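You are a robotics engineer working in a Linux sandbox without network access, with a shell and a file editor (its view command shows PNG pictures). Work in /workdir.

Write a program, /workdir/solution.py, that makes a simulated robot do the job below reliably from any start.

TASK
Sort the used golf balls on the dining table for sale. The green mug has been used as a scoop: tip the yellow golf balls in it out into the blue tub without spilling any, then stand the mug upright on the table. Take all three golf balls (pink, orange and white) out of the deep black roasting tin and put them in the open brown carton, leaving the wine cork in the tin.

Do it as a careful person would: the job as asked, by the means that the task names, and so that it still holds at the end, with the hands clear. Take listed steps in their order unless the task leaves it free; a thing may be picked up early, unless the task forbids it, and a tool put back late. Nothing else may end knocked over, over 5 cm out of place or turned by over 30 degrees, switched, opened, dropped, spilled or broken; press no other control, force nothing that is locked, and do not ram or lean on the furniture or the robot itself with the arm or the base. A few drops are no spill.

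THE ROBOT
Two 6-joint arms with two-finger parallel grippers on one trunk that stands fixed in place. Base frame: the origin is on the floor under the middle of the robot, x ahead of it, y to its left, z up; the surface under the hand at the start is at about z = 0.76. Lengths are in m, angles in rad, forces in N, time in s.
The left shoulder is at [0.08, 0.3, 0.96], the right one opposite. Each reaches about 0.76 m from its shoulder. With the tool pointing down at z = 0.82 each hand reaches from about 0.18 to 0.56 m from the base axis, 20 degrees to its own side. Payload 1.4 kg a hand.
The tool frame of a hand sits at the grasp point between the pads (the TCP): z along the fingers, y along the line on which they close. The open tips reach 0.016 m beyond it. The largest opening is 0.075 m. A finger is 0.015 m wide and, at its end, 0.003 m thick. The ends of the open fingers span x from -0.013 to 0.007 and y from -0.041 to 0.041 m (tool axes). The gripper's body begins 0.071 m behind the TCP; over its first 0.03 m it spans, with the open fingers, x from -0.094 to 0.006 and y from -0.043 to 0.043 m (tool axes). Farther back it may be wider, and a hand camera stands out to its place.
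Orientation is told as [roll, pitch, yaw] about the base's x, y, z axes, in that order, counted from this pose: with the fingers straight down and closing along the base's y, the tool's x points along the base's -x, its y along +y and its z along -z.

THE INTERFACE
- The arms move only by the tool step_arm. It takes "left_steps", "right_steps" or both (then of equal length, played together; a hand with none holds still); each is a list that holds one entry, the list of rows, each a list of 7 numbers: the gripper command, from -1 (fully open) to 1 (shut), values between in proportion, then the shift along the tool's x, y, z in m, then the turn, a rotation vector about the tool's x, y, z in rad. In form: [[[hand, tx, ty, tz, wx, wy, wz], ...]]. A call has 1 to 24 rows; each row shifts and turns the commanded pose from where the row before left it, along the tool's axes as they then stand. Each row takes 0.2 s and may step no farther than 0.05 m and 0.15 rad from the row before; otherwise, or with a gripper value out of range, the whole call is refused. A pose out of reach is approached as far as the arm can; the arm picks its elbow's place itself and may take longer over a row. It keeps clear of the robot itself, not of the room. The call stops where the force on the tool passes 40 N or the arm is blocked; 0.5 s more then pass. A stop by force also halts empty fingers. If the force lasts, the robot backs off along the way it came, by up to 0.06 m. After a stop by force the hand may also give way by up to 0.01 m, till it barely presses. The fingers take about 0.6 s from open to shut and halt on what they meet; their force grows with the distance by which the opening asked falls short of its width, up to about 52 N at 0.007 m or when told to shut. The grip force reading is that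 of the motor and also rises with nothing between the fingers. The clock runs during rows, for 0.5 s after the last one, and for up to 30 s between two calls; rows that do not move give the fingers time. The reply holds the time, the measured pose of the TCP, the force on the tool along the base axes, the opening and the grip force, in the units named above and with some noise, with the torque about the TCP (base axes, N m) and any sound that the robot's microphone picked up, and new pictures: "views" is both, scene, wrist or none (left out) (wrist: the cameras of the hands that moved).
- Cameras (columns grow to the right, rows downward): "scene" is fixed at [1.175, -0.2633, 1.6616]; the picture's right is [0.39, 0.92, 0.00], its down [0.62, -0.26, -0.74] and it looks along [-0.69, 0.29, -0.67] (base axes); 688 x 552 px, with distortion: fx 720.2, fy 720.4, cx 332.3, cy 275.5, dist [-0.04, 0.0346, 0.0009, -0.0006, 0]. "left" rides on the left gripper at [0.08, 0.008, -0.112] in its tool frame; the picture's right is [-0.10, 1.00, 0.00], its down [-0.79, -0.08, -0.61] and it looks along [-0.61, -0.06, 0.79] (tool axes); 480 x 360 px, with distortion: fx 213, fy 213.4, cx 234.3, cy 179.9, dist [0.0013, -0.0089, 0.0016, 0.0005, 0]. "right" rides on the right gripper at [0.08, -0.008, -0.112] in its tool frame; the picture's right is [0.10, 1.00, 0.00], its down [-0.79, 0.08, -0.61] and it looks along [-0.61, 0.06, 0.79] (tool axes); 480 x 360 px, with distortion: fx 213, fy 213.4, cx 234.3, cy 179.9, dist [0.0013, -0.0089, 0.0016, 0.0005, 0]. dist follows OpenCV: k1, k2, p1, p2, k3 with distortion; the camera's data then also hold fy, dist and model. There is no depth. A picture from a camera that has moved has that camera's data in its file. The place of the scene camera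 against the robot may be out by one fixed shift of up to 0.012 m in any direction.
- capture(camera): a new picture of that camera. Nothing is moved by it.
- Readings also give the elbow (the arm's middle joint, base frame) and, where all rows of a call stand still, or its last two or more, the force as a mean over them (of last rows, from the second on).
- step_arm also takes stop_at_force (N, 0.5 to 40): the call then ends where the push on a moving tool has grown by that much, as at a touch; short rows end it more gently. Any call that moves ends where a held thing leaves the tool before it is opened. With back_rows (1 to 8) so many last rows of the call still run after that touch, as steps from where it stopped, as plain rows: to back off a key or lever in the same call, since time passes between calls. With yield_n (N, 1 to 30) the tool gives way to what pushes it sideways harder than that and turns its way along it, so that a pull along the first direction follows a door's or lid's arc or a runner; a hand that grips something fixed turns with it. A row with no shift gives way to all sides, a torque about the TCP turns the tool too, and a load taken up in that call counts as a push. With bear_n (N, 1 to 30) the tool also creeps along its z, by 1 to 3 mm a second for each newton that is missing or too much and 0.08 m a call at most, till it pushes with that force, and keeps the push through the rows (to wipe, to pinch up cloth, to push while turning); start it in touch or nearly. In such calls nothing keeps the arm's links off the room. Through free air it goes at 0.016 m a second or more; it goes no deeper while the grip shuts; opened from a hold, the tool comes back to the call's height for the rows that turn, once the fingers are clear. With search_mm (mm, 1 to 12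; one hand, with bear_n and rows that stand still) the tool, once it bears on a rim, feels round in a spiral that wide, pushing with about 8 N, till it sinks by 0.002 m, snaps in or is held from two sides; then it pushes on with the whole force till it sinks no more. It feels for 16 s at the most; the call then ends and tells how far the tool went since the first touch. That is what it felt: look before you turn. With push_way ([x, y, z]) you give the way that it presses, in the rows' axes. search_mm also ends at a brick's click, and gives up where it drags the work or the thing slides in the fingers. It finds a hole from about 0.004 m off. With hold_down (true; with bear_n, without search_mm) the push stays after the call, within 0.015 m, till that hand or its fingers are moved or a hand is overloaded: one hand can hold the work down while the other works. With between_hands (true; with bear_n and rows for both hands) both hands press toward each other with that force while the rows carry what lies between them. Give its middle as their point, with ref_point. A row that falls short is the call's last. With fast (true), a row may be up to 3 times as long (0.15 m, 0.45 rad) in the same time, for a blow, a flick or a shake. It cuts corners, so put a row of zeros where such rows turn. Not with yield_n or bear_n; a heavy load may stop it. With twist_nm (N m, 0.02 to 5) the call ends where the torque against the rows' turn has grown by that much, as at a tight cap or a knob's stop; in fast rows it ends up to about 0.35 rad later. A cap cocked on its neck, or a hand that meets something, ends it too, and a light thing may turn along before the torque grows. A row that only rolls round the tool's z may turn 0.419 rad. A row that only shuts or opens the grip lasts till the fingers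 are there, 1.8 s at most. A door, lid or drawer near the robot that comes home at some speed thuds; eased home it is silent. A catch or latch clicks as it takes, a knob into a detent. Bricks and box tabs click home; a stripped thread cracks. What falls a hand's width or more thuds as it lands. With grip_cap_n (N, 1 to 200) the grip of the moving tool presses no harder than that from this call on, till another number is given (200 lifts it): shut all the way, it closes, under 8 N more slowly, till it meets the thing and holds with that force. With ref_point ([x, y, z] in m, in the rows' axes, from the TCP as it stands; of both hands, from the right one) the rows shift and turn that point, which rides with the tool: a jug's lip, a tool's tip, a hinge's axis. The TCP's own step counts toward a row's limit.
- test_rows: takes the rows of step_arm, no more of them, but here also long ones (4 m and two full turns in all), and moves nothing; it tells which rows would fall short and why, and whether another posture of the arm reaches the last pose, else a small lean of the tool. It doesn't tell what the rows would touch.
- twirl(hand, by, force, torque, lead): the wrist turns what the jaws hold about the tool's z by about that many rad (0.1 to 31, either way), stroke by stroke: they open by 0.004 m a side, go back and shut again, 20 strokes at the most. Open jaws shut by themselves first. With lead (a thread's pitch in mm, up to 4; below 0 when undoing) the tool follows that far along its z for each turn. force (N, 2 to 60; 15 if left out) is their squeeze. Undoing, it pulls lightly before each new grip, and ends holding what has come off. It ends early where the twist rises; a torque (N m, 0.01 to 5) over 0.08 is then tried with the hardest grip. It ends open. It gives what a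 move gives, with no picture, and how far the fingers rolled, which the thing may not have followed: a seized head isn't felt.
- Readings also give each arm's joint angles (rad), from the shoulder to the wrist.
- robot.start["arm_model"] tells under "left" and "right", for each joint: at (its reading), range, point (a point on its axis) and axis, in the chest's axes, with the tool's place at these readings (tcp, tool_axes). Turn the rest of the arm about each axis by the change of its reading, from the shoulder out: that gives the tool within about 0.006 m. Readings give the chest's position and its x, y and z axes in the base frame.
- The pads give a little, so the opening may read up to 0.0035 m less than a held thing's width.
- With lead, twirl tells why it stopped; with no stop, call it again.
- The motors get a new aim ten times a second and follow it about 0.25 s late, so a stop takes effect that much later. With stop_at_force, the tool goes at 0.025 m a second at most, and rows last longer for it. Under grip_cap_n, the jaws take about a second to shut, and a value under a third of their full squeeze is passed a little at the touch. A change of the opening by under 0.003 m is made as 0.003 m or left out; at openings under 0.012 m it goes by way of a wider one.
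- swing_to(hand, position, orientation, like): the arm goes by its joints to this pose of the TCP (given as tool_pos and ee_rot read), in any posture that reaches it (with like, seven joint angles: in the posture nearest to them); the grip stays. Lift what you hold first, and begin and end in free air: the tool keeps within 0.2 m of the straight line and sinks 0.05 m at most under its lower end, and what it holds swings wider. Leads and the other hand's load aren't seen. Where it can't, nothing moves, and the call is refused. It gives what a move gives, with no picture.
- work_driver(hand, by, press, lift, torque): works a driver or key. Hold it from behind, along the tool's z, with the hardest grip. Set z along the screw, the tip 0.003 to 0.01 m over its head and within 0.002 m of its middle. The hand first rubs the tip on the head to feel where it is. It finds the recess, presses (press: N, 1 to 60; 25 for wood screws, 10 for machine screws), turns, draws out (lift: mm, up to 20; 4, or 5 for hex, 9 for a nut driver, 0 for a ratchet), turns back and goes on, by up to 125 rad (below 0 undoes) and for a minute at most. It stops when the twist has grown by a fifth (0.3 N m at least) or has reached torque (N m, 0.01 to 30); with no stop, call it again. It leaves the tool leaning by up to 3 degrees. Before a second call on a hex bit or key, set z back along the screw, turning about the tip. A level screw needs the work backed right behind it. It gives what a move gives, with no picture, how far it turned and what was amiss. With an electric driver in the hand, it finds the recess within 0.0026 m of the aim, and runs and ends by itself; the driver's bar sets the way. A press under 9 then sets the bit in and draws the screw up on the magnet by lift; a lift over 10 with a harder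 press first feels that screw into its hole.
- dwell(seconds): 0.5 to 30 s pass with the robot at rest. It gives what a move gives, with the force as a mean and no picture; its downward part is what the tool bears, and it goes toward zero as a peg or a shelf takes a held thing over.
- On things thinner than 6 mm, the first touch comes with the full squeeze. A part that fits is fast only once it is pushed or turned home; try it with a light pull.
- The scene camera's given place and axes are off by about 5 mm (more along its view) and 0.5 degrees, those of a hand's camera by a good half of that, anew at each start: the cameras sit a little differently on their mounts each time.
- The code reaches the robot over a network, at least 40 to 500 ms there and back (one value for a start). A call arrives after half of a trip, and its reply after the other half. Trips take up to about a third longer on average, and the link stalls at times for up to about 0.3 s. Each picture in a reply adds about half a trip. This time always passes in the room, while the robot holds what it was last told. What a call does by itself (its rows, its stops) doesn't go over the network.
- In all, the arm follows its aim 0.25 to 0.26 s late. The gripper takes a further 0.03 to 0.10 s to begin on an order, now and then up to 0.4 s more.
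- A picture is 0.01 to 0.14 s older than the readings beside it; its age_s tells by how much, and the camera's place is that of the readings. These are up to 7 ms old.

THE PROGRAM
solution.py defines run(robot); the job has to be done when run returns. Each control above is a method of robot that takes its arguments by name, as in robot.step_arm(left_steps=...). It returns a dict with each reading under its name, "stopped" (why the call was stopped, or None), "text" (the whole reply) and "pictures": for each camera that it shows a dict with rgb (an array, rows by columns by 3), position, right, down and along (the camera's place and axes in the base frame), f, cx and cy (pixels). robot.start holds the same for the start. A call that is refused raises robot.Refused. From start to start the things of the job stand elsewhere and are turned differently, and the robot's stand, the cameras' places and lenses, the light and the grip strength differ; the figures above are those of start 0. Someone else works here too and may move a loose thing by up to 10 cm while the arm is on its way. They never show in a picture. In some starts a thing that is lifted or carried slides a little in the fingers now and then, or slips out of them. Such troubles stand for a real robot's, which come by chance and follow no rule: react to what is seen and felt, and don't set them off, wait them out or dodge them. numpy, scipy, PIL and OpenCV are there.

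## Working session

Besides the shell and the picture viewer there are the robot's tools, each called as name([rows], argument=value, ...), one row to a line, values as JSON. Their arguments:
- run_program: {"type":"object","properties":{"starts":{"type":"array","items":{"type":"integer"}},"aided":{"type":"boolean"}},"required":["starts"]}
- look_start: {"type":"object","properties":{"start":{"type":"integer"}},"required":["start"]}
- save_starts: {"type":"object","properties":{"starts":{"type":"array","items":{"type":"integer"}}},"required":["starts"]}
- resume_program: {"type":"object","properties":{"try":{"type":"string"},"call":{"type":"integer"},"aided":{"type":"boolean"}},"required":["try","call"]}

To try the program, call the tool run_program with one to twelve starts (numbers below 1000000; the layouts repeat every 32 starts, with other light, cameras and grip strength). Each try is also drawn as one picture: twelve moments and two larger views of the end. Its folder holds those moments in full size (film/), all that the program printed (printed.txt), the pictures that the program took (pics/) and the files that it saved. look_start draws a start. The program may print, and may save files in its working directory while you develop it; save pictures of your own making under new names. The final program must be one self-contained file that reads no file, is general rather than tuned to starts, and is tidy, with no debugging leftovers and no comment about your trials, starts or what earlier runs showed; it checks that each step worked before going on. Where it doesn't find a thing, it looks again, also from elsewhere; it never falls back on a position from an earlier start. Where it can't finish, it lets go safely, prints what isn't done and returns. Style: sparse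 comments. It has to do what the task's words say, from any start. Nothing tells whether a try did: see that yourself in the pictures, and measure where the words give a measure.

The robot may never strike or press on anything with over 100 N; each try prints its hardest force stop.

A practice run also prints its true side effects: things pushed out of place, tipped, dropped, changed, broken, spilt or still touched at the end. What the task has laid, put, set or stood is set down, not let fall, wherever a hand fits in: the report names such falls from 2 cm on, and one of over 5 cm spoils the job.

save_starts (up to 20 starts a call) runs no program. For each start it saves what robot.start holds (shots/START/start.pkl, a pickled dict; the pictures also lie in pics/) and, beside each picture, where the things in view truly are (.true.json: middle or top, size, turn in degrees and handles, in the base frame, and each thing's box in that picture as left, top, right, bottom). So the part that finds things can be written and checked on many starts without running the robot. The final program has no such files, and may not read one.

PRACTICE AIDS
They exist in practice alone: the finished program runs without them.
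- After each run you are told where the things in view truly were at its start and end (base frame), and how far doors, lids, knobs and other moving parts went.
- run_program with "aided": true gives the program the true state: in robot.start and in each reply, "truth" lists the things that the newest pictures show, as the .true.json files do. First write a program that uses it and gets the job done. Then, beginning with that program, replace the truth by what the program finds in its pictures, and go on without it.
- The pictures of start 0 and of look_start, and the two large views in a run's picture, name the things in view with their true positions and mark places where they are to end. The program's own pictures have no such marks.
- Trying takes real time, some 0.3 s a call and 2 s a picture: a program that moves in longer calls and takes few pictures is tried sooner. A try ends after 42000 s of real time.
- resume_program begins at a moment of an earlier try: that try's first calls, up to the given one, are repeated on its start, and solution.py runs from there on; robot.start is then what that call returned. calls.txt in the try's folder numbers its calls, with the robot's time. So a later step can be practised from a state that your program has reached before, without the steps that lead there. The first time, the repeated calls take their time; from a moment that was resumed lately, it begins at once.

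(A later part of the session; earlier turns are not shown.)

```bash
cd /workdir/dev && ls && cat build.sh && wc -l p[0-9]_*.py && cat p1_geometry.py p2_vision.py
```

```text
build.sh
colors.py
devlog.py
dv.py
e1.py
e2.py
e3.py
kin.py
last.sh
lib.py
m.png
mont.py
p1_geometry.py
p2_vision.py
p3_find.py
p4_arm.py
p5_plan.py
p6_task.py
pnp.py
pour_search.py
rp.py
sheet.py
sheet0.png
sheet1.png
sheet2.png
sheet3.png
t1.py
t2.py
t3.py
t4.py
t5.py
t6.py
t7.py
t8.py
tl.py
util.py
#!/bin/bash
cd /workdir/dev
cat p[0-9]_*.py > lib.py
cat lib.py ${1:-} > ../solution.py
  118 p1_geometry.py
  254 p2_vision.py
  276 p3_find.py
  175 p4_arm.py
  152 p5_plan.py
  271 p6_task.py
 1246 total
"""Tips the mug's golf balls into the tub, then moves the tin's three balls to the carton."""
import copy
import itertools

import cv2
import numpy as np
from scipy import ndimage
from scipy.optimize import least_squares
from scipy.spatial.transform import Rotation

TABLE = 0.76
BALL_R = 0.0214
MUG_R, MUG_H = 0.039, 0.095
HANDLE_OUT, HANDLE_UP, HANDLE_Z, HANDLE_HALF = 0.038, 0.033, 0.053, 0.0065
TUB = (0.13, 0.13, 0.045, 0.014)  # length, width, height, corner radius
CARTON = (0.14, 0.10, 0.045, 0.001)
TIN = (0.275, 0.20, 0.075, 0.016)
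CORK_R, CORK_H = 0.012, 0.048
OPENING = 0.075
CAMERA = np.array([0.08, 0.0, -0.112])  # in the tool frame
BALL_IN_TOOL = np.array([-0.003, 0.0, 0.004])
HANDLE_APPROACH = np.array([[0.045, 0, 0.075], [0.014, 0, 0.006], [0, 0, 0]])  # in the mug's frame
POUR = [(0, 0.085), (15, 0.06), (30, 0.04), (45, 0.03), (57, 0.028), (68, 0.028), (76, 0.028), (84, 0.028), (92, 0.028),
        (102, 0.028), (112, 0.028)]  # tilt in degrees, and how far the lip stays short of the tub's middle
UP = np.array([0.0, 0.0, 1.0])
FINGERS_DOWN = np.diag([-1.0, 1.0, -1.0])
rad = np.radians


# ---------------------------------------------------------------- geometry

def rot(v):
    return cv2.Rodrigues(np.asarray(v, float))[0]


def rotvec(R):
    return Rotation.from_matrix(R).as_rotvec()


def about_z(angle):
    return rot([0.0, 0.0, angle])


def unit(v):
    return v / np.maximum(np.linalg.norm(v, axis=-1, keepdims=True), 1e-9)


def heading(angle):
    return np.array([np.cos(angle), np.sin(angle), 0.0])


def bearing(v):
    return np.arctan2(v[1], v[0])


def wrap(angle, period=2 * np.pi):
    return (angle + period / 2) % period - period / 2


def apart(a, b):
    return float(np.hypot(a[0] - b[0], a[1] - b[1]))


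def hand_axes(yaw, lean):
    """Tool axes with the fingers leaning from straight down toward the heading yaw."""
    return about_z(yaw) @ rot([0.0, -lean, 0.0]) @ FINGERS_DOWN


class Pose:
    def __init__(self, p, R):
        self.p, self.R = np.array(p, float), np.array(R, float)

    def __matmul__(self, other):
        if isinstance(other, Pose):
            return Pose(self.p + self.R @ other.p, self.R @ other.R)
        return np.asarray(other, float) @ self.R.T + self.p

    def inv(self):
        return Pose(-self.R.T @ self.p, self.R.T)

    def shifted(self, d):
        return Pose(self.p + d, self.R)

    def toward(self, other, t):
        return Pose(self.p + t * (other.p - self.p), self.R @ rot(t * rotvec(self.R.T @ other.R)))

    def gap(self, other):
        return np.linalg.norm(other.p - self.p), np.linalg.norm(rotvec(self.R.T @ other.R))

    @property
    def yaw(self):
        return bearing(self.R[:, 0])


def standing(x, y, yaw, z=TABLE):
    return Pose([x, y, z], about_z(yaw))


def ring(radius, z, n=48):
    t = np.linspace(0, 2 * np.pi, n, endpoint=False)
    return np.c_[radius * np.cos(t), radius * np.sin(t), np.full(n, z)]


def outline(box, z, inset=0.0):
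    """Points round a box's rounded outline at the height z."""
    a, b, r = box[0] / 2 - inset, box[1] / 2 - inset, max(box[3] - inset, 0.0005)
    corners = []
    for k, (sx, sy) in enumerate([(1, 1), (-1, 1), (-1, -1), (1, -1)]):
        t = (k + np.linspace(0, 1, 5)) * np.pi / 2
        corners.append(np.c_[sx * (a - r) + r * np.cos(t), sy * (b - r) + r * np.sin(t), np.full(5, z)])
    return np.vstack(corners)


def handle_arc(inset=0.0, n=25):
    t = np.linspace(-np.pi / 2, np.pi / 2, n)
    return np.c_[MUG_R + (HANDLE_OUT - inset) * np.cos(t), 0 * t, HANDLE_Z + (HANDLE_UP - inset) * np.sin(t)]


# ---------------------------------------------------------------- pictures

class View:
    """One picture with its camera; a hand's picture also knows what the hand hides."""

    def __init__(self, picture, tool=None, opening=OPENING):
        self.rgb = picture["rgb"].astype(np.float32)
        self.h, self.w = self.rgb.shape[:2]
        self.eye = np.array(picture["position"], float)
        self.axes = np.array([picture["right"], picture["down"], picture["along"]], float)
        self.f = np.array([picture["f"], picture.get("fy", picture["f"])], float)
        self.c = np.array([picture["cx"], picture["cy"]], float)
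        self.dist = np.array(picture.get("dist", np.zeros(5)), float)
        self.tool = tool
        self.sway = 1e-4 if tool is None else 0.05  # how far the camera may lean unbeknown, in rad
        self.hidden = np.zeros((self.h, self.w), np.uint8)
        self.layers = {}
        if tool is not None:
            self.hide_hand(opening)

    def hide_hand(self, opening):
        finger = np.array([[0.006, 0, 0.017], [-0.011, 0, 0.017], [0.006, 0.003, 0.017], [0.008, 0, -0.06],
                           [-0.09, 0, -0.06], [0.008, 0.03, -0.054], [0.008, 0.03, -0.075]])
        body = [[x, y, z] for x in (-0.09, 0.006) for y in (-0.06, 0.06) for z in (-0.064, -0.11)]
        for part in (body, *[(finger + [0, opening / 2, 0]) * [1, s, 1] for s in (-1, 1)]):
            self.hidden |= self.region(self.tool @ part)
        self.hidden = cv2.dilate(self.hidden, cv2.getStructuringElement(cv2.MORPH_ELLIPSE, (11, 11)))

    def without(self, *bodies):
        """The same picture, less what these convex bodies hide."""
        other = copy.copy(self)
        for body in bodies:
            other.hidden = other.hidden | cv2.dilate(self.region(body), np.ones((7, 7), np.uint8))
        return other

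    def moved(self, by, sway):
        """The same picture, taken from a corrected place."""
        other = copy.copy(self)
        other.eye, other.axes, other.tool, other.sway = by @ self.eye, self.axes @ by.R.T, by @ self.tool, sway
        return other

    def project(self, points):
        v = (np.asarray(points, float) - self.eye) @ self.axes.T
        xy = v[..., :2] / np.maximum(v[..., 2:], 0.005)
        r2 = np.minimum((xy ** 2).sum(-1, keepdims=True), 2.5)
        k1, k2, p1, p2, k3 = self.dist
        skew = np.array([p2, p1])
        xy = xy * (1 + r2 * (k1 + r2 * (k2 + r2 * k3)) + 2 * np.clip(xy @ skew, -0.01, 0.01)[..., None]) + r2 * skew
        return xy * self.f + self.c

    def rays(self, uv):
        K = np.array([[self.f[0], 0, self.c[0]], [0, self.f[1], self.c[1]], [0, 0, 1]])
        xy = cv2.undistortPoints(np.asarray(uv, float).reshape(-1, 1, 2), K, self.dist).reshape(-1, 2)
        return unit(np.c_[xy, np.ones(len(xy))] @ self.axes)

    def at_height(self, uv, z):
        d = self.rays(uv)
        return self.eye + d * ((z - self.eye[2]) / np.minimum(d[:, 2], -1e-3))[:, None]

    def pixels_per_m(self, point):
        return self.f[0] / max((point - self.eye) @ self.axes[2], 0.02)

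    def sample(self, layer, uv):
        flat = np.clip(uv.reshape(-1, 2), -1e4, 1e4)
        return ndimage.map_coordinates(layer, flat.T[::-1], order=1, mode="nearest").reshape(uv.shape[:-1])

    def shows(self, uv):
        u, v = np.moveaxis(np.clip(uv, -9, 9999).round().astype(int), -1, 0)
        inside = (u > 0) & (v > 0) & (u < self.w - 1) & (v < self.h - 1)
        return inside & (self.hidden[v.clip(0, self.h - 1), u.clip(0, self.w - 1)] == 0)

    def region(self, points):
        mask = np.zeros((self.h, self.w), np.uint8)
        uv = np.clip(self.project(points), -3000, 3000)
        cv2.fillConvexPoly(mask, cv2.convexHull((uv * 8).round().astype(np.int32)), 1, shift=3)
        return mask

    def layer(self, name):
        """How strongly each pixel has a colour, in grey levels."""
        if name not in self.layers:
            r, g, b = cv2.split(cv2.GaussianBlur(self.rgb, (0, 0), 0.7))
            self.layers[name] = LAYERS[name](r, g, b)
        return self.layers[name]

    def mask(self, name):
        share, least = MASKS[name]
        level = self.layer(name)
        return ((level > share * self.layer("light")) & (level > least)).astype(np.uint8)

    def blobs(self, mask, least=12):
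        n, labels, stats, middles = cv2.connectedComponentsWithStats(mask.astype(np.uint8))
        order = [i for i in np.argsort(-stats[:, 4]) if i > 0 and stats[i, 4] >= least]
        return [(labels == i, stats[i, 4], middles[i]) for i in order[:25]]


LAYERS = {
    "light": lambda r, g, b: np.maximum(np.maximum(r, g), b),
    "grey": lambda r, g, b: (r + g + b) / 3,
    "red": lambda r, g, b: r,
    "warm": lambda r, g, b: r - b,
    "green": lambda r, g, b: np.minimum(g - r, g - b),
    "blue": lambda r, g, b: np.minimum(b - r, 2 * (b - g)),
    "yellow": lambda r, g, b: np.minimum(r, g) - b - 2 * np.abs(r - g),
    "orange": lambda r, g, b: np.minimum(r - g, 3 * (g - b) + 0.1 * r),
    "pink": lambda r, g, b: np.minimum(r - g, 3 * (b - g) + 0.45 * r),
    "white": lambda r, g, b: np.minimum(np.minimum(r, g), b),
}
MASKS = {"green": (0.17, 9), "blue": (0.38, 18), "yellow": (0.42, 18), "orange": (0.42, 20), "pink": (0.27, 16),
         "white": (0.68, 60)}  # least share of the brightness, and least level


def rim_of_hull(view, points, spacing=4.0):
    """Points along the outline of a convex body in a picture, and the outline's outward normals."""
    uv = view.project(points)
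    order = cv2.convexHull(uv.astype(np.float32), returnPoints=False).ravel()
    return along_path(view, points[np.r_[order, order[0]]], uv.mean(0), spacing)


def along_path(view, path, inside, spacing=4.0):
    uv = view.project(path)
    step = np.diff(uv, axis=0)
    length = np.minimum(np.linalg.norm(step, axis=1), 500) + 1e-6
    s = np.r_[0, np.cumsum(length)]
    at = np.linspace(0, s[-1], int(np.clip(s[-1] / spacing, 12, 200)) + 1)[:-1] + 1e-7
    i = np.searchsorted(s, at) - 1
    points = path[i] + ((at - s[i]) / length[i])[:, None] * (path[i + 1] - path[i])
    normals = unit(step[i] @ np.array([[0, 1], [-1, 0]]))
    return points, normals * np.sign(((uv[i] - inside) * normals).sum(1, keepdims=True))


def colour_step(name):
    def strength(view, lines):
        level = view.sample(view.layer(name), lines)
        light = view.sample(view.layer("light"), lines)
        drop = -np.gradient(level, axis=1) * 2
        coloured = np.roll(level / (light + 10), 5, axis=1) > 0.6 * MASKS[name][0]
        return drop * coloured / 6
    return strength


def fit_edges(view, edges, place, start, spread, strength, reaches=(16, 10, 6, 4, 3, 3)):
    """Moves a model's parameters till its edges lie on the picture's.

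    Returns the parameters, the share of its visible edges that were met, and the share that is visible.
    """
    start, spread = np.array(start, float), np.array(spread, float)
    x = start.copy()
    met = seen = 0.0
    for reach in reaches:
        pose = place(x)
        points, normals = edges(view, pose)
        local, uv = pose.inv() @ points, view.project(points)
        offsets = np.arange(-reach - 3, reach + 3.1, 0.5)
        lines = uv[:, None] + offsets[:, None] * normals[:, None]
        score = strength(view, lines) * view.shows(lines) * (np.abs(offsets) <= reach)
        best = np.argmax(score * np.exp(-0.5 * (offsets / reach) ** 2), axis=1).clip(1, len(offsets) - 2)
        lo, mid, hi = (score[np.arange(len(uv)), best + k] for k in (-1, 0, 1))
        shift = offsets[best] + 0.25 * np.clip((hi - lo) / np.maximum(2 * mid - lo - hi, 1e-6), -1, 1)
        visible = view.shows(uv + 2 * normals) & view.shows(uv - 2 * normals)
        weight = np.clip(mid, 0, 1) * (mid > 0.4) * visible * view.shows(uv + (shift + 1.5)[:, None] * normals)
        if (weight > 0).sum() < 8:
            return x, 0.0, visible.mean()
        target = (uv * normals).sum(1) + shift

        def miss(y):
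            return (view.project(place(y) @ local) * normals).sum(1) - target

        for _ in range(3):
            e = miss(x)
            J = np.stack([(miss(x + 0.01 * d) - e) / 0.01 for d in np.diag(spread)], axis=1)
            w = weight / (1 + (e / (0.25 * reach)) ** 2) / (0.3 * reach) ** 2
            x = x - spread * np.linalg.solve(J.T @ (J * w[:, None]) + np.eye(len(x)), J.T @ (w * e) + (x - start) / spread)
        met = ((np.abs(miss(x)) < 1.5) & (weight > 0)).sum() / max(visible.sum(), 1)
        seen = visible.mean()
    return x, met, seen


def any_step(view, lines):
    change = sum(np.gradient(view.sample(view.layer(name), lines), axis=1) ** 2 for name in ("grey", "warm", "green"))
    return 2 * np.sqrt(change) / (2.5 + 0.025 * view.sample(view.layer("light"), lines))


def dark_step(view, lines):
    light = view.sample(view.layer("light"), lines)
    return 2 * np.gradient(light, axis=1) / 6 * (np.roll(light, 5, axis=1) < 30)


def card_step(view, lines):
    """The step up from a carton's shaded inside to its lit rim."""
    red = view.sample(view.layer("red"), lines)
    brown = np.roll(view.sample(view.layer("warm"), lines) > 0.25 * red + 3, 4, axis=1)
    return 2 * np.gradient(red, axis=1) / (2 + 0.02 * red) * brown


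def mug_body():
    return np.vstack([ring(MUG_R - 0.004, 0), ring(MUG_R - 0.001, 0.0015), ring(MUG_R, 0.005), ring(MUG_R, MUG_H - 0.001)])


def mug_handle():
    return np.vstack([handle_arc(0.001) + [0, y, 0] for y in (-HANDLE_HALF, HANDLE_HALF)])


def mug_edges(view, pose, with_handle=True):
    """The border of the mug's green outside."""
    eye = pose.inv() @ view.eye
    body, handle = pose @ mug_body(), pose @ mug_handle()
    points, normals = rim_of_hull(view, body)
    keep = cv2.dilate(view.region(handle), np.ones((5, 5), np.uint8)).astype(np.float32)
    keep = (view.sample(keep, view.project(points)) < 0.5) | (not with_handle)
    parts = []
    if eye[2] > MUG_H:
        keep &= (pose.inv() @ points)[:, 2] < MUG_H - 0.004
        t = bearing(eye) + np.linspace(-0.9, 0.9, 25) * np.arccos(min(MUG_R / np.hypot(*eye[:2]), 1))
        lip = pose @ np.c_[(MUG_R - 0.001) * np.cos(t), (MUG_R - 0.001) * np.sin(t), 0 * t + MUG_H]
        parts.append(along_path(view, lip, view.project(pose @ [0, 0, -0.05])))
    parts.append((points[keep], normals[keep]))
    points, normals = rim_of_hull(view, handle, 2.5)
    keep = cv2.dilate(view.region(body), np.ones((5, 5), np.uint8)).astype(np.float32)
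    keep = (view.sample(keep, view.project(points)) < 0.5) & with_handle
    parts.append((points[keep], normals[keep]))
    return np.vstack([p for p, _ in parts]), np.vstack([n for _, n in parts])


def box_body(box):
    return np.vstack([outline(box, 0.002, 0.001), outline(box, box[2])])


def box_edges(box):
    return lambda view, pose: rim_of_hull(view, pose @ box_body(box))


def carton_edges(view, pose):
    rim = pose @ outline(CARTON, CARTON[2], 0.003)
    return along_path(view, np.vstack([rim, rim[:1]]), view.project(rim.mean(0)))


def ball_edges(view, pose):
    sight = pose.p - view.eye
    sine = BALL_R / np.linalg.norm(sight)
    a = unit(np.cross(sight, view.axes[0]))
    disc = ring(BALL_R * np.sqrt(1 - sine ** 2), -BALL_R * sine) @ np.array([a, np.cross(unit(sight), a), unit(sight)])
    return along_path(view, pose.p + np.vstack([disc, disc[:1]]), view.project(pose.p), 2.5)


def on_table(view):
    """Places a thing by x, y, z, yaw and the two angles by which the hand leans unbeknown to its motors."""
    pivot = view.eye if view.tool is None else view.tool.p

    def place(x):
        back = rot([-x[4], -x[5], 0.0])
        return Pose(pivot + back @ (x[:3] - pivot), back @ about_z(x[3]))
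    return place
```

```bash
cd /workdir/dev && cat p3_find.py
```

```text
# ---------------------------------------------------------------- finding things

MODELS = {
    "mug": (mug_edges, colour_step("green")),
    "mug body": (lambda view, pose: mug_edges(view, pose, False), colour_step("green")),
    "tub": (box_edges(TUB), colour_step("blue")),
    "carton": (carton_edges, card_step),
    "tin": (box_edges(TIN), dark_step),
    "ball": (ball_edges, any_step),
}


class Sighting:
    """A thing's pose on the table, the shares of its edges that fit and that show, and the camera's unread lean."""

    def __init__(self, x, met, seen):
        self.pose, self.lean = Pose(x[:3], about_z(x[3])), x[4:]
        self.met, self.seen = met, seen


def in_zone(p, margin=0.0):
    return 0.28 - margin < p[0] < 0.76 + margin and abs(p[1]) < 0.55 + margin


def fit_standing(view, model, pose, turn=0.2, lean=(0.0, 0.0)):
    edges, strength = MODELS[model]
    height, reaches = (0.001, (8, 6, 4, 3, 3)) if view.tool is None else (0.006, (18, 12, 8, 5, 3, 3))
    start = [*pose.p[:2], TABLE, pose.yaw, *lean]
    spread = [0.02, 0.02, height, turn, view.sway, view.sway]
    return Sighting(*fit_edges(view, edges, on_table(view), start, spread, strength, reaches))


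def overlap(view, mask, body, pose, mouth=None):
    drawn = view.region(pose @ body) & (1 - view.hidden)
    if mouth is not None and view.eye[2] > TABLE + mouth[0, 2]:
        drawn &= 1 - view.region(pose @ mouth)
    return cv2.countNonZero(drawn & mask) / max(cv2.countNonZero(drawn | mask), 1)


def climb(score, x, steps):
    x, best = np.array(x, float), score(x)
    for scale in (1.0, 0.5, 0.25):
        for _ in range(6):
            tries = [x + sign * scale * d for d in np.diag(steps) for sign in (-1, 1)]
            values = [score(t) for t in tries]
            if max(values) <= best:
                break
            x, best = tries[int(np.argmax(values))], max(values)
    return x, best


def blob_poses(view, mask, body, size, height, yaws, near, mouth=None):
    """Rough poses of the blobs that could be the thing, best first."""
    found = []
    for blob, area, middle in view.blobs(mask & (1 - view.hidden), 60):
        p = view.at_height(middle, TABLE + height)[0]
        share = area / (size * view.pixels_per_m(p)) ** 2
        if not in_zone(p, 0.03) or not 0.1 < share < 4 or (near is not None and apart(p, near) > 0.2):
            continue
        blob = blob.astype(np.uint8)

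        def score(x):
            return overlap(view, blob, body, standing(*x), mouth)
        x = max(([p[0], p[1], yaw] for yaw in yaws), key=score)
        x, _ = climb(score, x, [0.016, 0.016, 0.2])
        x, value = climb(score, max(([x[0], x[1], x[2] + yaw] for yaw in yaws), key=score), [0.006, 0.006, 0.15])
        found.append((value, standing(*x)))
    return [pose for value, pose in sorted(found, key=lambda f: -f[0]) if value > 0.35][:3]


def best_of(sightings, met=0.55, seen=0.35):
    good = [s for s in sightings if s.met > met and s.seen > seen and in_zone(s.pose.p)]
    return max(good, key=lambda s: s.met, default=None)


def find_mug(view, near=None):
    """The upright mug; its x axis points along the handle."""
    green = view.mask("green")
    filled = cv2.morphologyEx(green, cv2.MORPH_CLOSE, np.ones((3, 3), np.uint8))
    found = []
    for pose in blob_poses(view, filled, mug_body()[::3], 0.075, 0.04, [0.0], near, ring(MUG_R - 0.003, MUG_H, 16)):
        body = fit_standing(view, "mug body", pose)
        place = on_table(view)
        level = np.clip(view.layer("green") / (view.layer("light") + 10), 0, 0.15)
        scores = []
        yaws = rad(np.arange(0, 360, 4))
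        for yaw in yaws:
            seen_at = place(np.r_[body.pose.p, yaw, body.lean])
            uv = view.project(seen_at @ handle_arc(0.004))
            if not scores:
                clear = 1.0 - cv2.dilate(view.region(seen_at @ mug_body()), np.ones((3, 3), np.uint8))
            scores.append(((view.sample(level, uv) - 0.05) * view.sample(clear, uv) * view.shows(uv)).sum())
        scores = ndimage.gaussian_filter1d(np.array(scores), 1, mode="wrap") - 0.01 * np.cos(yaws)
        pose = standing(*body.pose.p[:2], yaws[np.argmax(scores)])
        found.append(fit_standing(view, "mug", pose, lean=body.lean))
    return best_of(found)


def find_tub(view, near=None):
    poses = blob_poses(view, view.mask("blue"), box_body(TUB), 0.13, 0.03, rad([0, 22, 45, 67]), near)
    return best_of(fit_standing(view, "tub", pose) for pose in poses)


def top_view(view, z, cell):
    """The picture laid flat on the plane at z, where it shows that plane, and the cells' places."""
    x, y = np.meshgrid(np.arange(0.2, 0.88, cell), np.arange(-0.62, 0.62, cell), indexing="ij")
    uv = view.project(np.stack([x, y, np.full_like(x, z)], -1))
    maps = np.clip(uv, -9, 9999).astype(np.float32)
    flat = cv2.remap(cv2.GaussianBlur(view.rgb, (0, 0), 0.6), maps[..., 0], maps[..., 1], cv2.INTER_LINEAR)
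    return flat, view.shows(uv).astype(np.float32), x, y


def stencil(cell, yaw, inside):
    """A kernel over the cells whose places in a frame turned by yaw are inside."""
    k = np.arange(-int(0.2 / cell), int(0.2 / cell) + 1) * cell
    x, y = np.meshgrid(k, k, indexing="ij")
    kernel = inside(x * np.cos(yaw) + y * np.sin(yaw), y * np.cos(yaw) - x * np.sin(yaw)).astype(np.float32)
    return kernel / kernel.sum()


def peaks(scores, yaws, x, y, near, count):
    best, which = np.max(scores, axis=0), np.argmax(scores, axis=0)
    best[(x < 0.3) | (x > 0.72) | (np.abs(y) > 0.5)] = -9
    if near is not None:
        best[np.hypot(x - near[0], y - near[1]) > 0.16] = -9
    poses = []
    for _ in range(count):
        i = np.unravel_index(np.argmax(best), best.shape)
        poses.append((best[i], standing(x[i], y[i], yaws[which[i]])))
        best[np.hypot(x - x[i], y - y[i]) < 0.015] = -9
    return poses


def find_tin(view, near=None):
    cell, yaws = 0.005, rad(np.arange(-90, 90, 7.5))
    flat, shown, x, y = top_view(view, TABLE + 0.6 * TIN[2], cell)
    black = (np.clip((34 - flat.max(-1)) / 16, 0, 1) - 0.4) * shown
    a, b = TIN[0] / 2, TIN[1] / 2
    scores = []
    for yaw in yaws:
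        inner = stencil(cell, yaw, lambda u, v: (abs(u) < a) & (abs(v) < b))
        outer = stencil(cell, yaw, lambda u, v: (abs(u) < a + 0.04) & (abs(v) < b + 0.04) & ((abs(u) > a) | (abs(v) > b)))
        scores.append(cv2.filter2D(black, -1, inner - 0.3 * outer, borderType=cv2.BORDER_CONSTANT))
    mask = (view.layer("light") < 26).astype(np.uint8) & (1 - view.hidden)
    found = []
    for value, pose in peaks(scores, yaws, x, y, near, 1):
        around = mask & view.region(pose @ np.vstack([ring(0.22, 0, 16), ring(0.22, TIN[2], 16)]))

        def score(t):
            return overlap(view, around, box_body(TIN), standing(*t))
        for turn in rad([0, 45, 90, 135]) if value > 0.12 else []:
            at, share = climb(score, [*pose.p[:2], pose.yaw + turn], [0.016, 0.016, 0.15])
            if share > 0.45:
                found.append(fit_standing(view, "tin", standing(*at)))
    return best_of(found, met=0.45)


def find_carton(view, near=None):
    cell, yaws = 0.003, rad(np.arange(-90, 90, 6))
    flat, shown, x, y = top_view(view, TABLE + CARTON[2], cell)
    r, g, b = cv2.split(np.log(cv2.GaussianBlur(flat, (0, 0), 1.0) + 6))
    woody = (r - g > 0.08) & (r - g < 0.55) & (g - b > 0.1) & (g > 3.2) & (shown > 0)
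    if not woody.any():
        return None
    depth = (g - b) - 0.5 * g
    brown = (np.clip((depth - np.percentile(depth[woody], 40)) / 0.5, 0, 1) * woody - 0.3) * shown
    red = np.log(flat[..., 0] + 10)
    slope = [np.clip(d / 0.05, -2, 2) * cv2.erode(shown, np.ones((3, 3))) for d in np.gradient(red)]
    a, c = CARTON[0] / 2 - 0.003, CARTON[1] / 2 - 0.003
    scores = []
    for yaw in yaws:
        score = 2 * cv2.filter2D(brown, -1, stencil(cell, yaw, lambda u, v: (abs(u) < a) & (abs(v) < c)))
        for k in range(4):
            out, half = (a, c) if k % 2 == 0 else (c, a)
            side = yaw + k * np.pi / 2
            rise = np.clip(slope[0] * np.cos(side) + slope[1] * np.sin(side), 0, 1).astype(np.float32)
            score += 0.4 * cv2.filter2D(rise, -1, stencil(cell, side, lambda u, v: (abs(u - out) < 0.004) & (abs(v) < half)))
        scores.append(score)
    found = [fit_standing(view, "carton", pose) for value, pose in peaks(scores, yaws, x, y, near, 3) if value > 0.6]
    return best_of(found, met=0.6, seen=0.5)


def fit_ball(view, p, spread=0.02):
    radius = BALL_R * view.pixels_per_m(p)
    reaches = [max(radius * k, 2.0) for k in (0.35, 0.25, 0.15, 0.1, 0.08)]
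    spreads = [spread, spread, 0.001 if view.tool is None else spread]
    return fit_edges(view, ball_edges, lambda x: Pose(x, np.eye(3)), p, spreads, any_step, reaches)


def colour_share(view, colour, p):
    uv = view.project(p) + (ring(1, 0, 16)[:, None, :2] * np.linspace(0.15, 0.8, 5)[:, None]).reshape(-1, 2) * BALL_R * view.pixels_per_m(p)
    shown = view.shows(uv)
    return (view.sample(view.mask(colour).astype(np.float32), uv) * shown).sum() / max(shown.sum(), 1)


def find_balls(view, colour, near=None, within=0.2):
    """The middles of the balls of a colour that lie at about the table's height, best first."""
    z = TABLE + BALL_R + 0.003
    mask = cv2.morphologyEx(view.mask(colour), cv2.MORPH_CLOSE, np.ones((3, 3), np.uint8)) & (1 - view.hidden)
    depth = cv2.GaussianBlur(cv2.distanceTransform(ndimage.binary_fill_holes(mask).astype(np.uint8), cv2.DIST_L2, 5), (0, 0), 1)
    v, u = np.nonzero((depth == ndimage.maximum_filter(depth, 7)) & (depth > 1.5))
    found = []
    for i in np.argsort(-depth[v, u])[:200]:
        p = view.at_height([u[i], v[i]], z)[0]
        if not in_zone(p) or (near is not None and apart(p, near) > within):
            continue
        if not 0.35 < depth[v[i], u[i]] / (BALL_R * view.pixels_per_m(p)) < 1.45 or any(apart(p, f[1]) < 0.02 for f in found):
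            continue
        p, met, seen = fit_ball(view, p)
        share = colour_share(view, colour, p)
        if met > 0.55 and seen > 0.4 and share > 0.4 and abs(p[2] - z) < 0.04 and all(apart(p, f[1]) > 0.025 for f in found):
            found.append((met + share, p))
    return [p for _, p in sorted(found, key=lambda f: -f[0])]


def find_cork(view, tin):
    r, g, b = cv2.split(cv2.GaussianBlur(view.rgb, (0, 0), 1))
    size = int(0.045 * view.pixels_per_m(tin.p)) | 1
    raised = cv2.morphologyEx(r, cv2.MORPH_TOPHAT, np.ones((size, size), np.uint8))
    tan = (r - b > 0.2 * r) & (r - g > 0.08 * r) & (r - g < 0.4 * r) & (g > b) & (raised > 18)
    mask = tan & (view.region(tin @ outline(TIN, TIN[2], 0.006)) > view.hidden)
    for _, area, middle in view.blobs(cv2.morphologyEx(mask.astype(np.uint8), cv2.MORPH_OPEN, np.ones((4, 4)))):
        p = view.at_height(middle, TABLE + CORK_H / 2)[0]
        if 0.25 < area / (2 * CORK_R * CORK_H * view.pixels_per_m(p) ** 2) < 1.6:
            return p
    return None


def locate(view, things):
    """The move of the camera that lays the edges of all these things on the picture's, and the share that fits."""
    things = [(model, pose) for model, pose in things if unit(pose.p - view.eye) @ view.axes[2] > 0.5]
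    if len(things) < 3:
        return None, 0.0
    points, normals = zip(*[MODELS[model][0](view, pose) for model, pose in things])
    cuts = np.cumsum([len(p) for p in points])[:-1]
    points, normals = np.vstack(points), np.vstack(normals)

    def strength(view, lines):
        return np.vstack([MODELS[model][1](view, part) for (model, _), part in zip(things, np.split(lines, cuts))])

    def place(x):
        return Pose(view.tool.p + x[:3] - rot(x[3:]) @ view.tool.p, rot(x[3:]))

    def fit(start, reaches):
        return fit_edges(view, lambda _, world: (world @ points, normals), place, start, [0.012] * 3 + [0.06] * 3, strength, reaches)

    turns = itertools.product((-0.07, 0.0, 0.07), repeat=3) if view.sway > 0.02 else [(0.0, 0.0, 0.0)]
    rough = sorted((fit([0, 0, 0, *turn], (20, 14, 9, 6)) for turn in turns), key=lambda f: -f[1])
    x, met, _ = max((fit(x, (9, 6, 4, 3, 3)) for x, _, _ in rough[:4]), key=lambda f: f[1])
    return place(x).inv(), met


def mug_in_hand(view, guess):
    """The mug's pose in the tool frame, if its handle is between the fingers."""
    green = view.mask("green").astype(np.float32)
    pivot = guess.inv() @ np.zeros(3)
    probes = np.vstack([mug_body()[::4], mug_handle()[::3]])
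    tries = []
    for pitch in rad([-10, 0, 10, 20, 30, 45]):
        for grip in [pivot, *handle_arc(0.006, 9)[1:]]:
            turn = rot([0, pitch, 0]) @ guess.R
            held = Pose(-turn @ grip, turn)
            drawn = view.region(view.tool @ held @ probes) * (1 - view.hidden)
            round_it = cv2.dilate(drawn, np.ones((41, 41), np.uint8)) * (1 - view.hidden)
            tries.append(((green * drawn).sum() / max(drawn.sum() + (green * (round_it - drawn)).sum(), 1), held))
    best = (0.0, None)
    for _, held in sorted(tries, key=lambda t: -t[0])[:3]:
        def place(x):
            return view.tool @ Pose(x[:3], rot(x[3:])) @ held
        x, met, seen = fit_edges(view, mug_edges, place, np.zeros(6), [0.01, 0.003, 0.01, 0.04, 0.2, 0.04],
                                 colour_step("green"))
        if seen > 0.25 and met > best[0]:
            best = (met, view.tool.inv() @ place(x))
    return best[1], best[0]
```

```bash
cd /workdir/dev && cat p4_arm.py p5_plan.py
```

```text
# ---------------------------------------------------------------- arms

class Trouble(Exception):
    """A step did not work out."""


class Arm:
    JOINTS = [0, 1, 3, 4, 5, 6]
    STIFFNESS = np.array([80.0, 80.0, 80.0, 10.0, 10.0, 10.0])  # N m per rad
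    FRICTION = rad([0.15, 0.55, 0.5, 0.25, 0.25, 0.25])  # by how much a moving joint trails
    SPREAD = np.array([0.06] * 6 + [0.003] * 3 + [0.02] * 2)  # of the joints' zeros, the tool's and the base's places

    def __init__(self, robot, side):
        self.robot, self.side = robot, side
        model, chest = robot.start["arm_model"][side], np.array(robot.start["chest position"])
        self.q0 = np.array(model["at"])[self.JOINTS]
        self.low, self.high = np.array(model["range"])[self.JOINTS].T
        self.points = np.array(model["point"])[self.JOINTS] + chest
        self.axes = unit(np.array(model["axis"])[self.JOINTS])
        self.tool0 = Pose(model["tcp"] + chest, Rotation.from_matrix(np.array(model["tool_axes"]).T).as_matrix())
        self.errors, self.marks = np.zeros(11), []
        self.read(robot.start)
        self.aim, self.goal = self.reading, self.tool
        self.goal_q, self.sense, self.bias = self.q, np.zeros(6), np.zeros(6)
        self.load, self.load_at = 0.0, np.zeros(3)
        self.grip = -1.0

    def read(self, reply):
        turn = Rotation.from_euler("xyz", reply[self.side + "_ee_rot"]).as_matrix()
        self.reading = Pose(reply[self.side + "_tool_pos"], turn @ FINGERS_DOWN)
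        self.q = np.array(reply[self.side + "_joint angles"])[self.JOINTS]
        self.tool = self.forward(self.q)[0] @ self.nominal(self.q)[0].inv() @ self.reading
        self.width = reply[self.side + "_grip_width"]
        self.reply = reply

    def nominal(self, q):
        """The tool's pose and the joints' points and axes, as the motors have them."""
        link, points, axes = Pose(np.zeros(3), np.eye(3)), [], []
        for point, axis, angle in zip(self.points, self.axes, q - self.q0):
            points.append(link @ point)
            axes.append(link.R @ axis)
            turn = rot(axis * angle)
            link = link @ Pose(point - turn @ point, turn)
        return link @ self.tool0, np.array(points), np.array(axes)

    def forward(self, q, errors=None):
        """The same in the scene camera's frame, corrected by what has been learnt."""
        errors = self.errors if errors is None else errors
        tool, points, axes = self.nominal(q + errors[:6])
        shift = np.r_[errors[9:], 0.0]
        return Pose(tool @ errors[6:9] + shift, tool.R), points + shift, axes

    def learn(self, correction, around):
        """Calibrates the arm from a correction of its present pose, measured on things round a point."""
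        known = around + np.vstack([ring(0.15, 0.0, 3), 0.1 * UP])
        self.marks.append((self.q, (correction @ self.forward(self.q)[0]).inv() @ known, known))

        def misses(errors):
            rows = [errors / self.SPREAD, (self.forward(self.q0, errors * (np.arange(11) < 9))[0].p - self.tool0.p) / 0.004]
            rows += [(self.forward(q, errors)[0] @ seen - known).ravel() / 0.003 for q, seen, known in self.marks]
            return np.concatenate(rows)

        self.errors = least_squares(misses, self.errors, x_scale=self.SPREAD, loss="soft_l1", f_scale=2).x
        self.goal = self.forward(self.goal_q)[0]
        self.read(self.reply)

    def solve(self, pose, q=None):
        q = self.q0 if q is None else q
        for _ in range(30):
            tool, points, axes = self.forward(q)
            error = np.r_[pose.p - tool.p, 0.3 * cv2.Rodrigues(pose.R @ tool.R.T)[0].ravel()]
            if np.linalg.norm(error) < 1e-4:
                return q
            J = np.vstack([np.cross(axes, tool.p - points).T, 0.3 * axes.T])
            step = np.linalg.solve(J.T @ J + 1e-4 * np.eye(6), J.T @ error)
            q = np.clip(q + step * min(1.0, 0.5 / np.abs(step).max()), self.low, self.high)
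        return None

    def slack(self, q):
        """How far a posture is from the joints' ends and from a straight elbow, in rad."""
        if q is None:
            return -1.0
        return min((q - self.low).min(), (self.high - q).min(), q[2] - 0.35)

    def reaches(self, poses, slack=0.12):
        q = None
        for pose in poses:
            q = self.solve(pose, q)
            if self.slack(q) < slack:
                return False
        return True

    def hulls(self):
        """Convex bodies round the links and the hand."""
        joints = self.forward(self.q)[1]
        cube = np.array([[x, y, z] for x in (-1, 1) for y in (-1, 1) for z in (-1, 1)]) * 0.04
        ends = [*joints[1:], self.tool @ [-0.044, 0, -0.08]]
        links = [np.vstack([a + cube, b + cube]) for a, b in zip(ends, ends[1:])]
        return [*links, self.tool @ hand_points(self.width)]

    def toward(self, point):
        return bearing(np.asarray(point) - self.points[0])

    def command_for(self, q):
        """The pose to ask for so that the soft joints, with their load and friction, come to q."""
        tool, points, axes = self.forward(q)
        sag = np.cross(axes, tool @ self.load_at - points) @ (-self.load * UP) / self.STIFFNESS
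        return self.nominal(np.clip(q + self.FRICTION * self.sense + self.bias - sag, self.low, self.high))[0]

    def send(self, aims, rest, **options):
        rows, last = [], self.aim
        for aim in aims:
            length, angle = last.gap(aim)
            n = int(max(np.ceil(length / 0.048), np.ceil(angle / 0.145), 1))
            for i in range(n):
                step = last.toward(aim, i / n).inv() @ last.toward(aim, (i + 1) / n)
                rows.append([float(v) for v in (self.grip, *step.p, *rotvec(step.R))])
            last = aim
        rows += [[self.grip] + [0.0] * 6] * rest
        for i in range(0, len(rows), 24):
            self.read(self.robot.step_arm(**{self.side + "_steps": [rows[i:i + 24]]}, **options))
            if self.reply["stopped"]:
                self.aim, self.goal = self.reading, self.tool
                self.goal_q, self.sense, self.bias = self.q, np.zeros(6), np.zeros(6)
                raise Trouble(f"the {self.side} arm was stopped: {self.reply['stopped']}")
        self.aim = last

    def move(self, *poses, pace=0.035, turn=0.11, rest=1, **options):
        """Goes through the poses in straight lines."""
        postures, last = [self.goal_q], self.goal
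        for pose in poses:
            length, angle = last.gap(pose)
            n = int(max(np.ceil(length / pace), np.ceil(angle / turn), 1))
            for i in range(1, n + 1):
                postures.append(self.solve(last.toward(pose, i / n), postures[-1]))
                if postures[-1] is None:
                    raise Trouble("a pose is out of reach")
            last = pose
        aims = []
        for before, q in zip(postures, postures[1:]):
            self.sense = np.clip(self.sense + (q - before) / 0.002, -1, 1)
            aims.append(self.command_for(q))
        self.goal, self.goal_q = last, postures[-1]
        self.send(aims, rest, **options)

    def trim(self, within=0.002, tries=3):
        """Corrects what the joints still trail behind the goal."""
        for _ in range(tries):
            length, angle = self.tool.gap(self.goal)
            reached = self.solve(self.tool, self.goal_q)
            if reached is None or (length < within and angle < 10 * within):
                break
            error = self.goal_q - reached
            error[np.abs(error) < 0.0015] = 0.0
            self.sense = np.where(error == 0, self.sense, np.sign(error))
            self.bias = np.clip(self.bias + 0.8 * error, -3 * self.FRICTION - 0.02, 3 * self.FRICTION + 0.02)
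            self.send([self.command_for(self.goal_q)], 1)

    def bear(self, load, at=None, rows=3):
        """Takes up or hands over a load, in N, without moving."""
        self.load_at = self.load_at if at is None else np.array(at, float)
        aims = []
        for self.load in np.linspace(self.load, load, rows + 1)[1:]:
            aims.append(self.command_for(self.goal_q))
        self.send(aims, 0)

    def set_jaws(self, opening, rest=3, **options):
        self.grip = float(np.clip(1 - 2 * opening / OPENING, -1, 1))
        self.send([], rest, **options)

    def look(self):
        view = View(self.robot.capture(camera=self.side)["pictures"][self.side], self.reading, self.width)
        return view.moved(self.tool @ self.reading.inv(), 0.015 if self.marks else 0.05)


# ---------------------------------------------------------------- planning

def hand_points(opening):
    """Points on the fingers, the gripper's body, its camera and the wrist, in the tool frame."""
    fingers = [(x, side * (opening / 2 + y), 0.016 - back)
               for back in np.linspace(0, 0.076, 11)
               for x in np.linspace(0.007, -0.013 - 1.07 * back, 3 + int(back / 0.012))
               for y in (0.0, 0.003 + 0.33 * back) for side in (-1, 1)]
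    body = [(x, y, z) for x in np.linspace(-0.094, 0.006, 6) for y in np.linspace(-0.05, 0.05, 6) for z in (-0.065, -0.1)]
    camera = CAMERA + [(x, y, z) for x in (-0.014, 0.014) for y in (-0.022, 0, 0.022) for z in (-0.014, 0.014)]
    stalk = np.linspace(CAMERA, [-0.01, 0, -0.17], 6)
    wrist = np.vstack([ring(0.04, z, 8) for z in (-0.14, -0.2)]) + [-0.044, 0, 0]
    return np.vstack([fingers, body, camera, stalk, wrist])


def mug_points():
    return np.vstack([*[ring(MUG_R, z, 24) for z in np.linspace(0, MUG_H, 9)], ring(0.02, 0, 8), handle_arc(0, 13)])


def ball_points(middle):
    return middle + np.vstack([ring(BALL_R * np.cos(t), BALL_R * np.sin(t), 12) for t in rad([-75, -45, -15, 15, 45, 75])])


class Obstacle:
    """A rounded rectangle drawn up from the table, filled or as a thin wall."""

    def __init__(self, box, pose, hollow=False):
        self.box, self.inverse, self.hollow = box, pose.inv(), hollow
        self.top = pose.p[2] + box[2]

    def outside(self, points):
        e = np.abs((self.inverse @ points)[..., :2]) - np.array(self.box[:2]) / 2 + self.box[3]
        return np.linalg.norm(np.maximum(e, 0), axis=-1) + np.minimum(e.max(-1), 0) - self.box[3]

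    def across(self, points):
        outside = self.outside(points)
        return np.maximum(np.abs(outside + 0.0015) - 0.0015 if self.hollow else outside, 0)


def post(p, radius, height):
    return Obstacle((2 * radius, 2 * radius, height, radius), standing(p[0], p[1], 0.0))


def gaps(obstacles, points):
    return np.min([np.hypot(o.across(points), np.maximum(points[..., 2] - o.top, 0)) for o in obstacles], axis=0)


def rise_needed(obstacles, floor, points, margin):
    """By how much the points must rise to clear everything by the margin; below zero if they may sink."""
    rise = floor + margin - points[:, 2].min()
    for o in obstacles:
        across = o.across(points)
        near = across < margin
        if near.any():
            rise = max(rise, (o.top + np.sqrt(margin ** 2 - across[near] ** 2) - points[near, 2]).max())
    return rise


def route(start, goal, body, obstacles, floor, margin):
    """The straight way between two poses, raised wherever the body needs it."""
    length, angle = start.gap(goal)
    path = [start.toward(goal, t) for t in np.linspace(0, 1, int(max(length / 0.03, angle / 0.11)) + 2)]
    heights = [pose.p[2] + max(rise_needed(obstacles, floor, pose @ body, margin), 0) for pose in path]
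    heights = ndimage.maximum_filter1d(heights, 3, mode="nearest")
    return [Pose([*pose.p[:2], z], pose.R) for pose, z in zip(path, heights)] + [goal]


def viewpoint(arm, target, distance, yaw=None, leans=(5, 15, 25, 35, 45, 55)):
    """A pose from which the hand's camera sees the target clear of the fingers, as steeply as the arm can."""
    yaw = arm.toward(target) if yaw is None else yaw
    for lean in rad(leans):
        for turn in rad([0, 15, -15]):
            R = hand_axes(yaw + turn, lean)
            pose = Pose(target - R @ (CAMERA + distance * unit(np.array([-0.3, 0, 1]))), R)
            if arm.reaches([pose], 0.15):
                return pose
    raise Trouble(f"the {arm.side} hand cannot look there")


def plan_ball(arm, spots, obstacles, opening, in_tool, enough):
    """The tool pose with the most room that has the ball at one of the spots, given with their costs."""
    hand = hand_points(opening) - in_tool
    sight = np.linspace(0.2, 1, 20)[:, None] * (CAMERA - in_tool)
    facing = arm.toward(spots[0][1])
    options = []
    for turn in rad(np.arange(-90, 91, 15)):
        for lean in rad([0, 10, 20, 30, 40, 50]):
            R = hand_axes(facing + turn, lean)
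            if not arm.reaches([Pose(spots[0][1] - R @ in_tool + dz * UP, R) for dz in (0.09, 0.0)], 0.05):
                continue
            points = hand @ R.T
            points = points[points[:, 2] < 0.1]
            room = gaps(obstacles, np.array([spot for _, spot in spots])[:, None] + points)
            blind = gaps(obstacles, spots[0][1] + sight @ R.T).min() < 0.008
            for (cost, spot), gap in zip(spots, room):
                cost += 0.004 * blind * (len(spots) == 1)
                cost += 0.0002 * (gap < 0.004).sum() - min(gap.min(), enough) + 0.002 * abs(turn) + 0.005 * abs(lean - 0.3)
                options.append((cost, gap.min(), Pose(spot - R @ in_tool, R)))
    for _, room, pose in sorted(options, key=lambda o: o[0])[:400]:
        if arm.reaches([pose.shifted(0.09 * UP), pose]):
            return pose, room
    return None, -1.0


def plan_handle_grip(arm, mug, obstacles):
    """The tool's pose in the mug's frame: the fingers hold the handle and their tips bear on the wall."""
    options = []
    for lean in (55, 50, 45, 40):
        grip = Pose([0.056, 0, 0.056], hand_axes(np.pi, rad(lean)))
        poses = [mug @ grip.shifted(offset) for offset in HANDLE_APPROACH]
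        if arm.reaches(poses):
            room = min(gaps(obstacles, pose @ hand_points(0.045)).min() for pose in poses)
            options.append((min(room, 0.016) + 1e-5 * lean, grip))
    if not options:
        raise Trouble("the mug's handle is out of reach")
    return max(options, key=lambda o: o[0])[1]


def pouring_pose(tub, way, spout, tilt, short):
    """The mug tilted toward the heading way, over the spot of its rim that lies spout from the handle's opposite."""
    R = rot(tilt * heading(way + np.pi / 2)) @ about_z(way - spout + np.pi)
    lip = np.array([-MUG_R * np.cos(spout), -MUG_R * np.sin(spout), MUG_H])
    return Pose(tub.p - short * heading(way) - R @ lip, R)


def pour_poses(tub, way, spout, held, obstacles, margin=0.012):
    """The mug's poses through a pour, each as low as the mug and the hand may go."""
    body = np.vstack([mug_points(), held.inv() @ hand_points(0.013)])
    poses = [pouring_pose(tub, way, spout, rad(tilt), short) for tilt, short in POUR]
    return [pose.shifted(UP * rise_needed(obstacles, tub.p[2] + 0.03, pose @ body, margin)) for pose in poses]


def plan_pour(arm, tub, held, obstacles):
    """The heading and the spout with which the arm can pour from the least height."""
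    options = []
    for way in rad(np.arange(45, 151, 15)):
        for spout in rad([25, 40, 55, 70, 85]):
            poses = pour_poses(tub, way, spout, held, obstacles)
            postures = [None]
            for pose in poses[::2]:
                postures.append(arm.solve(pose @ held.inv(), postures[-1]))
                if arm.slack(postures[-1]) < 0.1:
                    break
            slack = min(map(arm.slack, postures[1:]))
            if slack >= 0.1:
                height = np.mean([pose.p[2] for pose, (tilt, _) in zip(poses, POUR) if 70 <= tilt <= 100])
                options.append((height - 0.05 * min(slack, 0.3) + 0.004 * abs(way - rad(95)) - 0.01 * spout, way, spout))
    if not options:
        raise Trouble("the tub is out of reach")
    return min(options)[1:]
```

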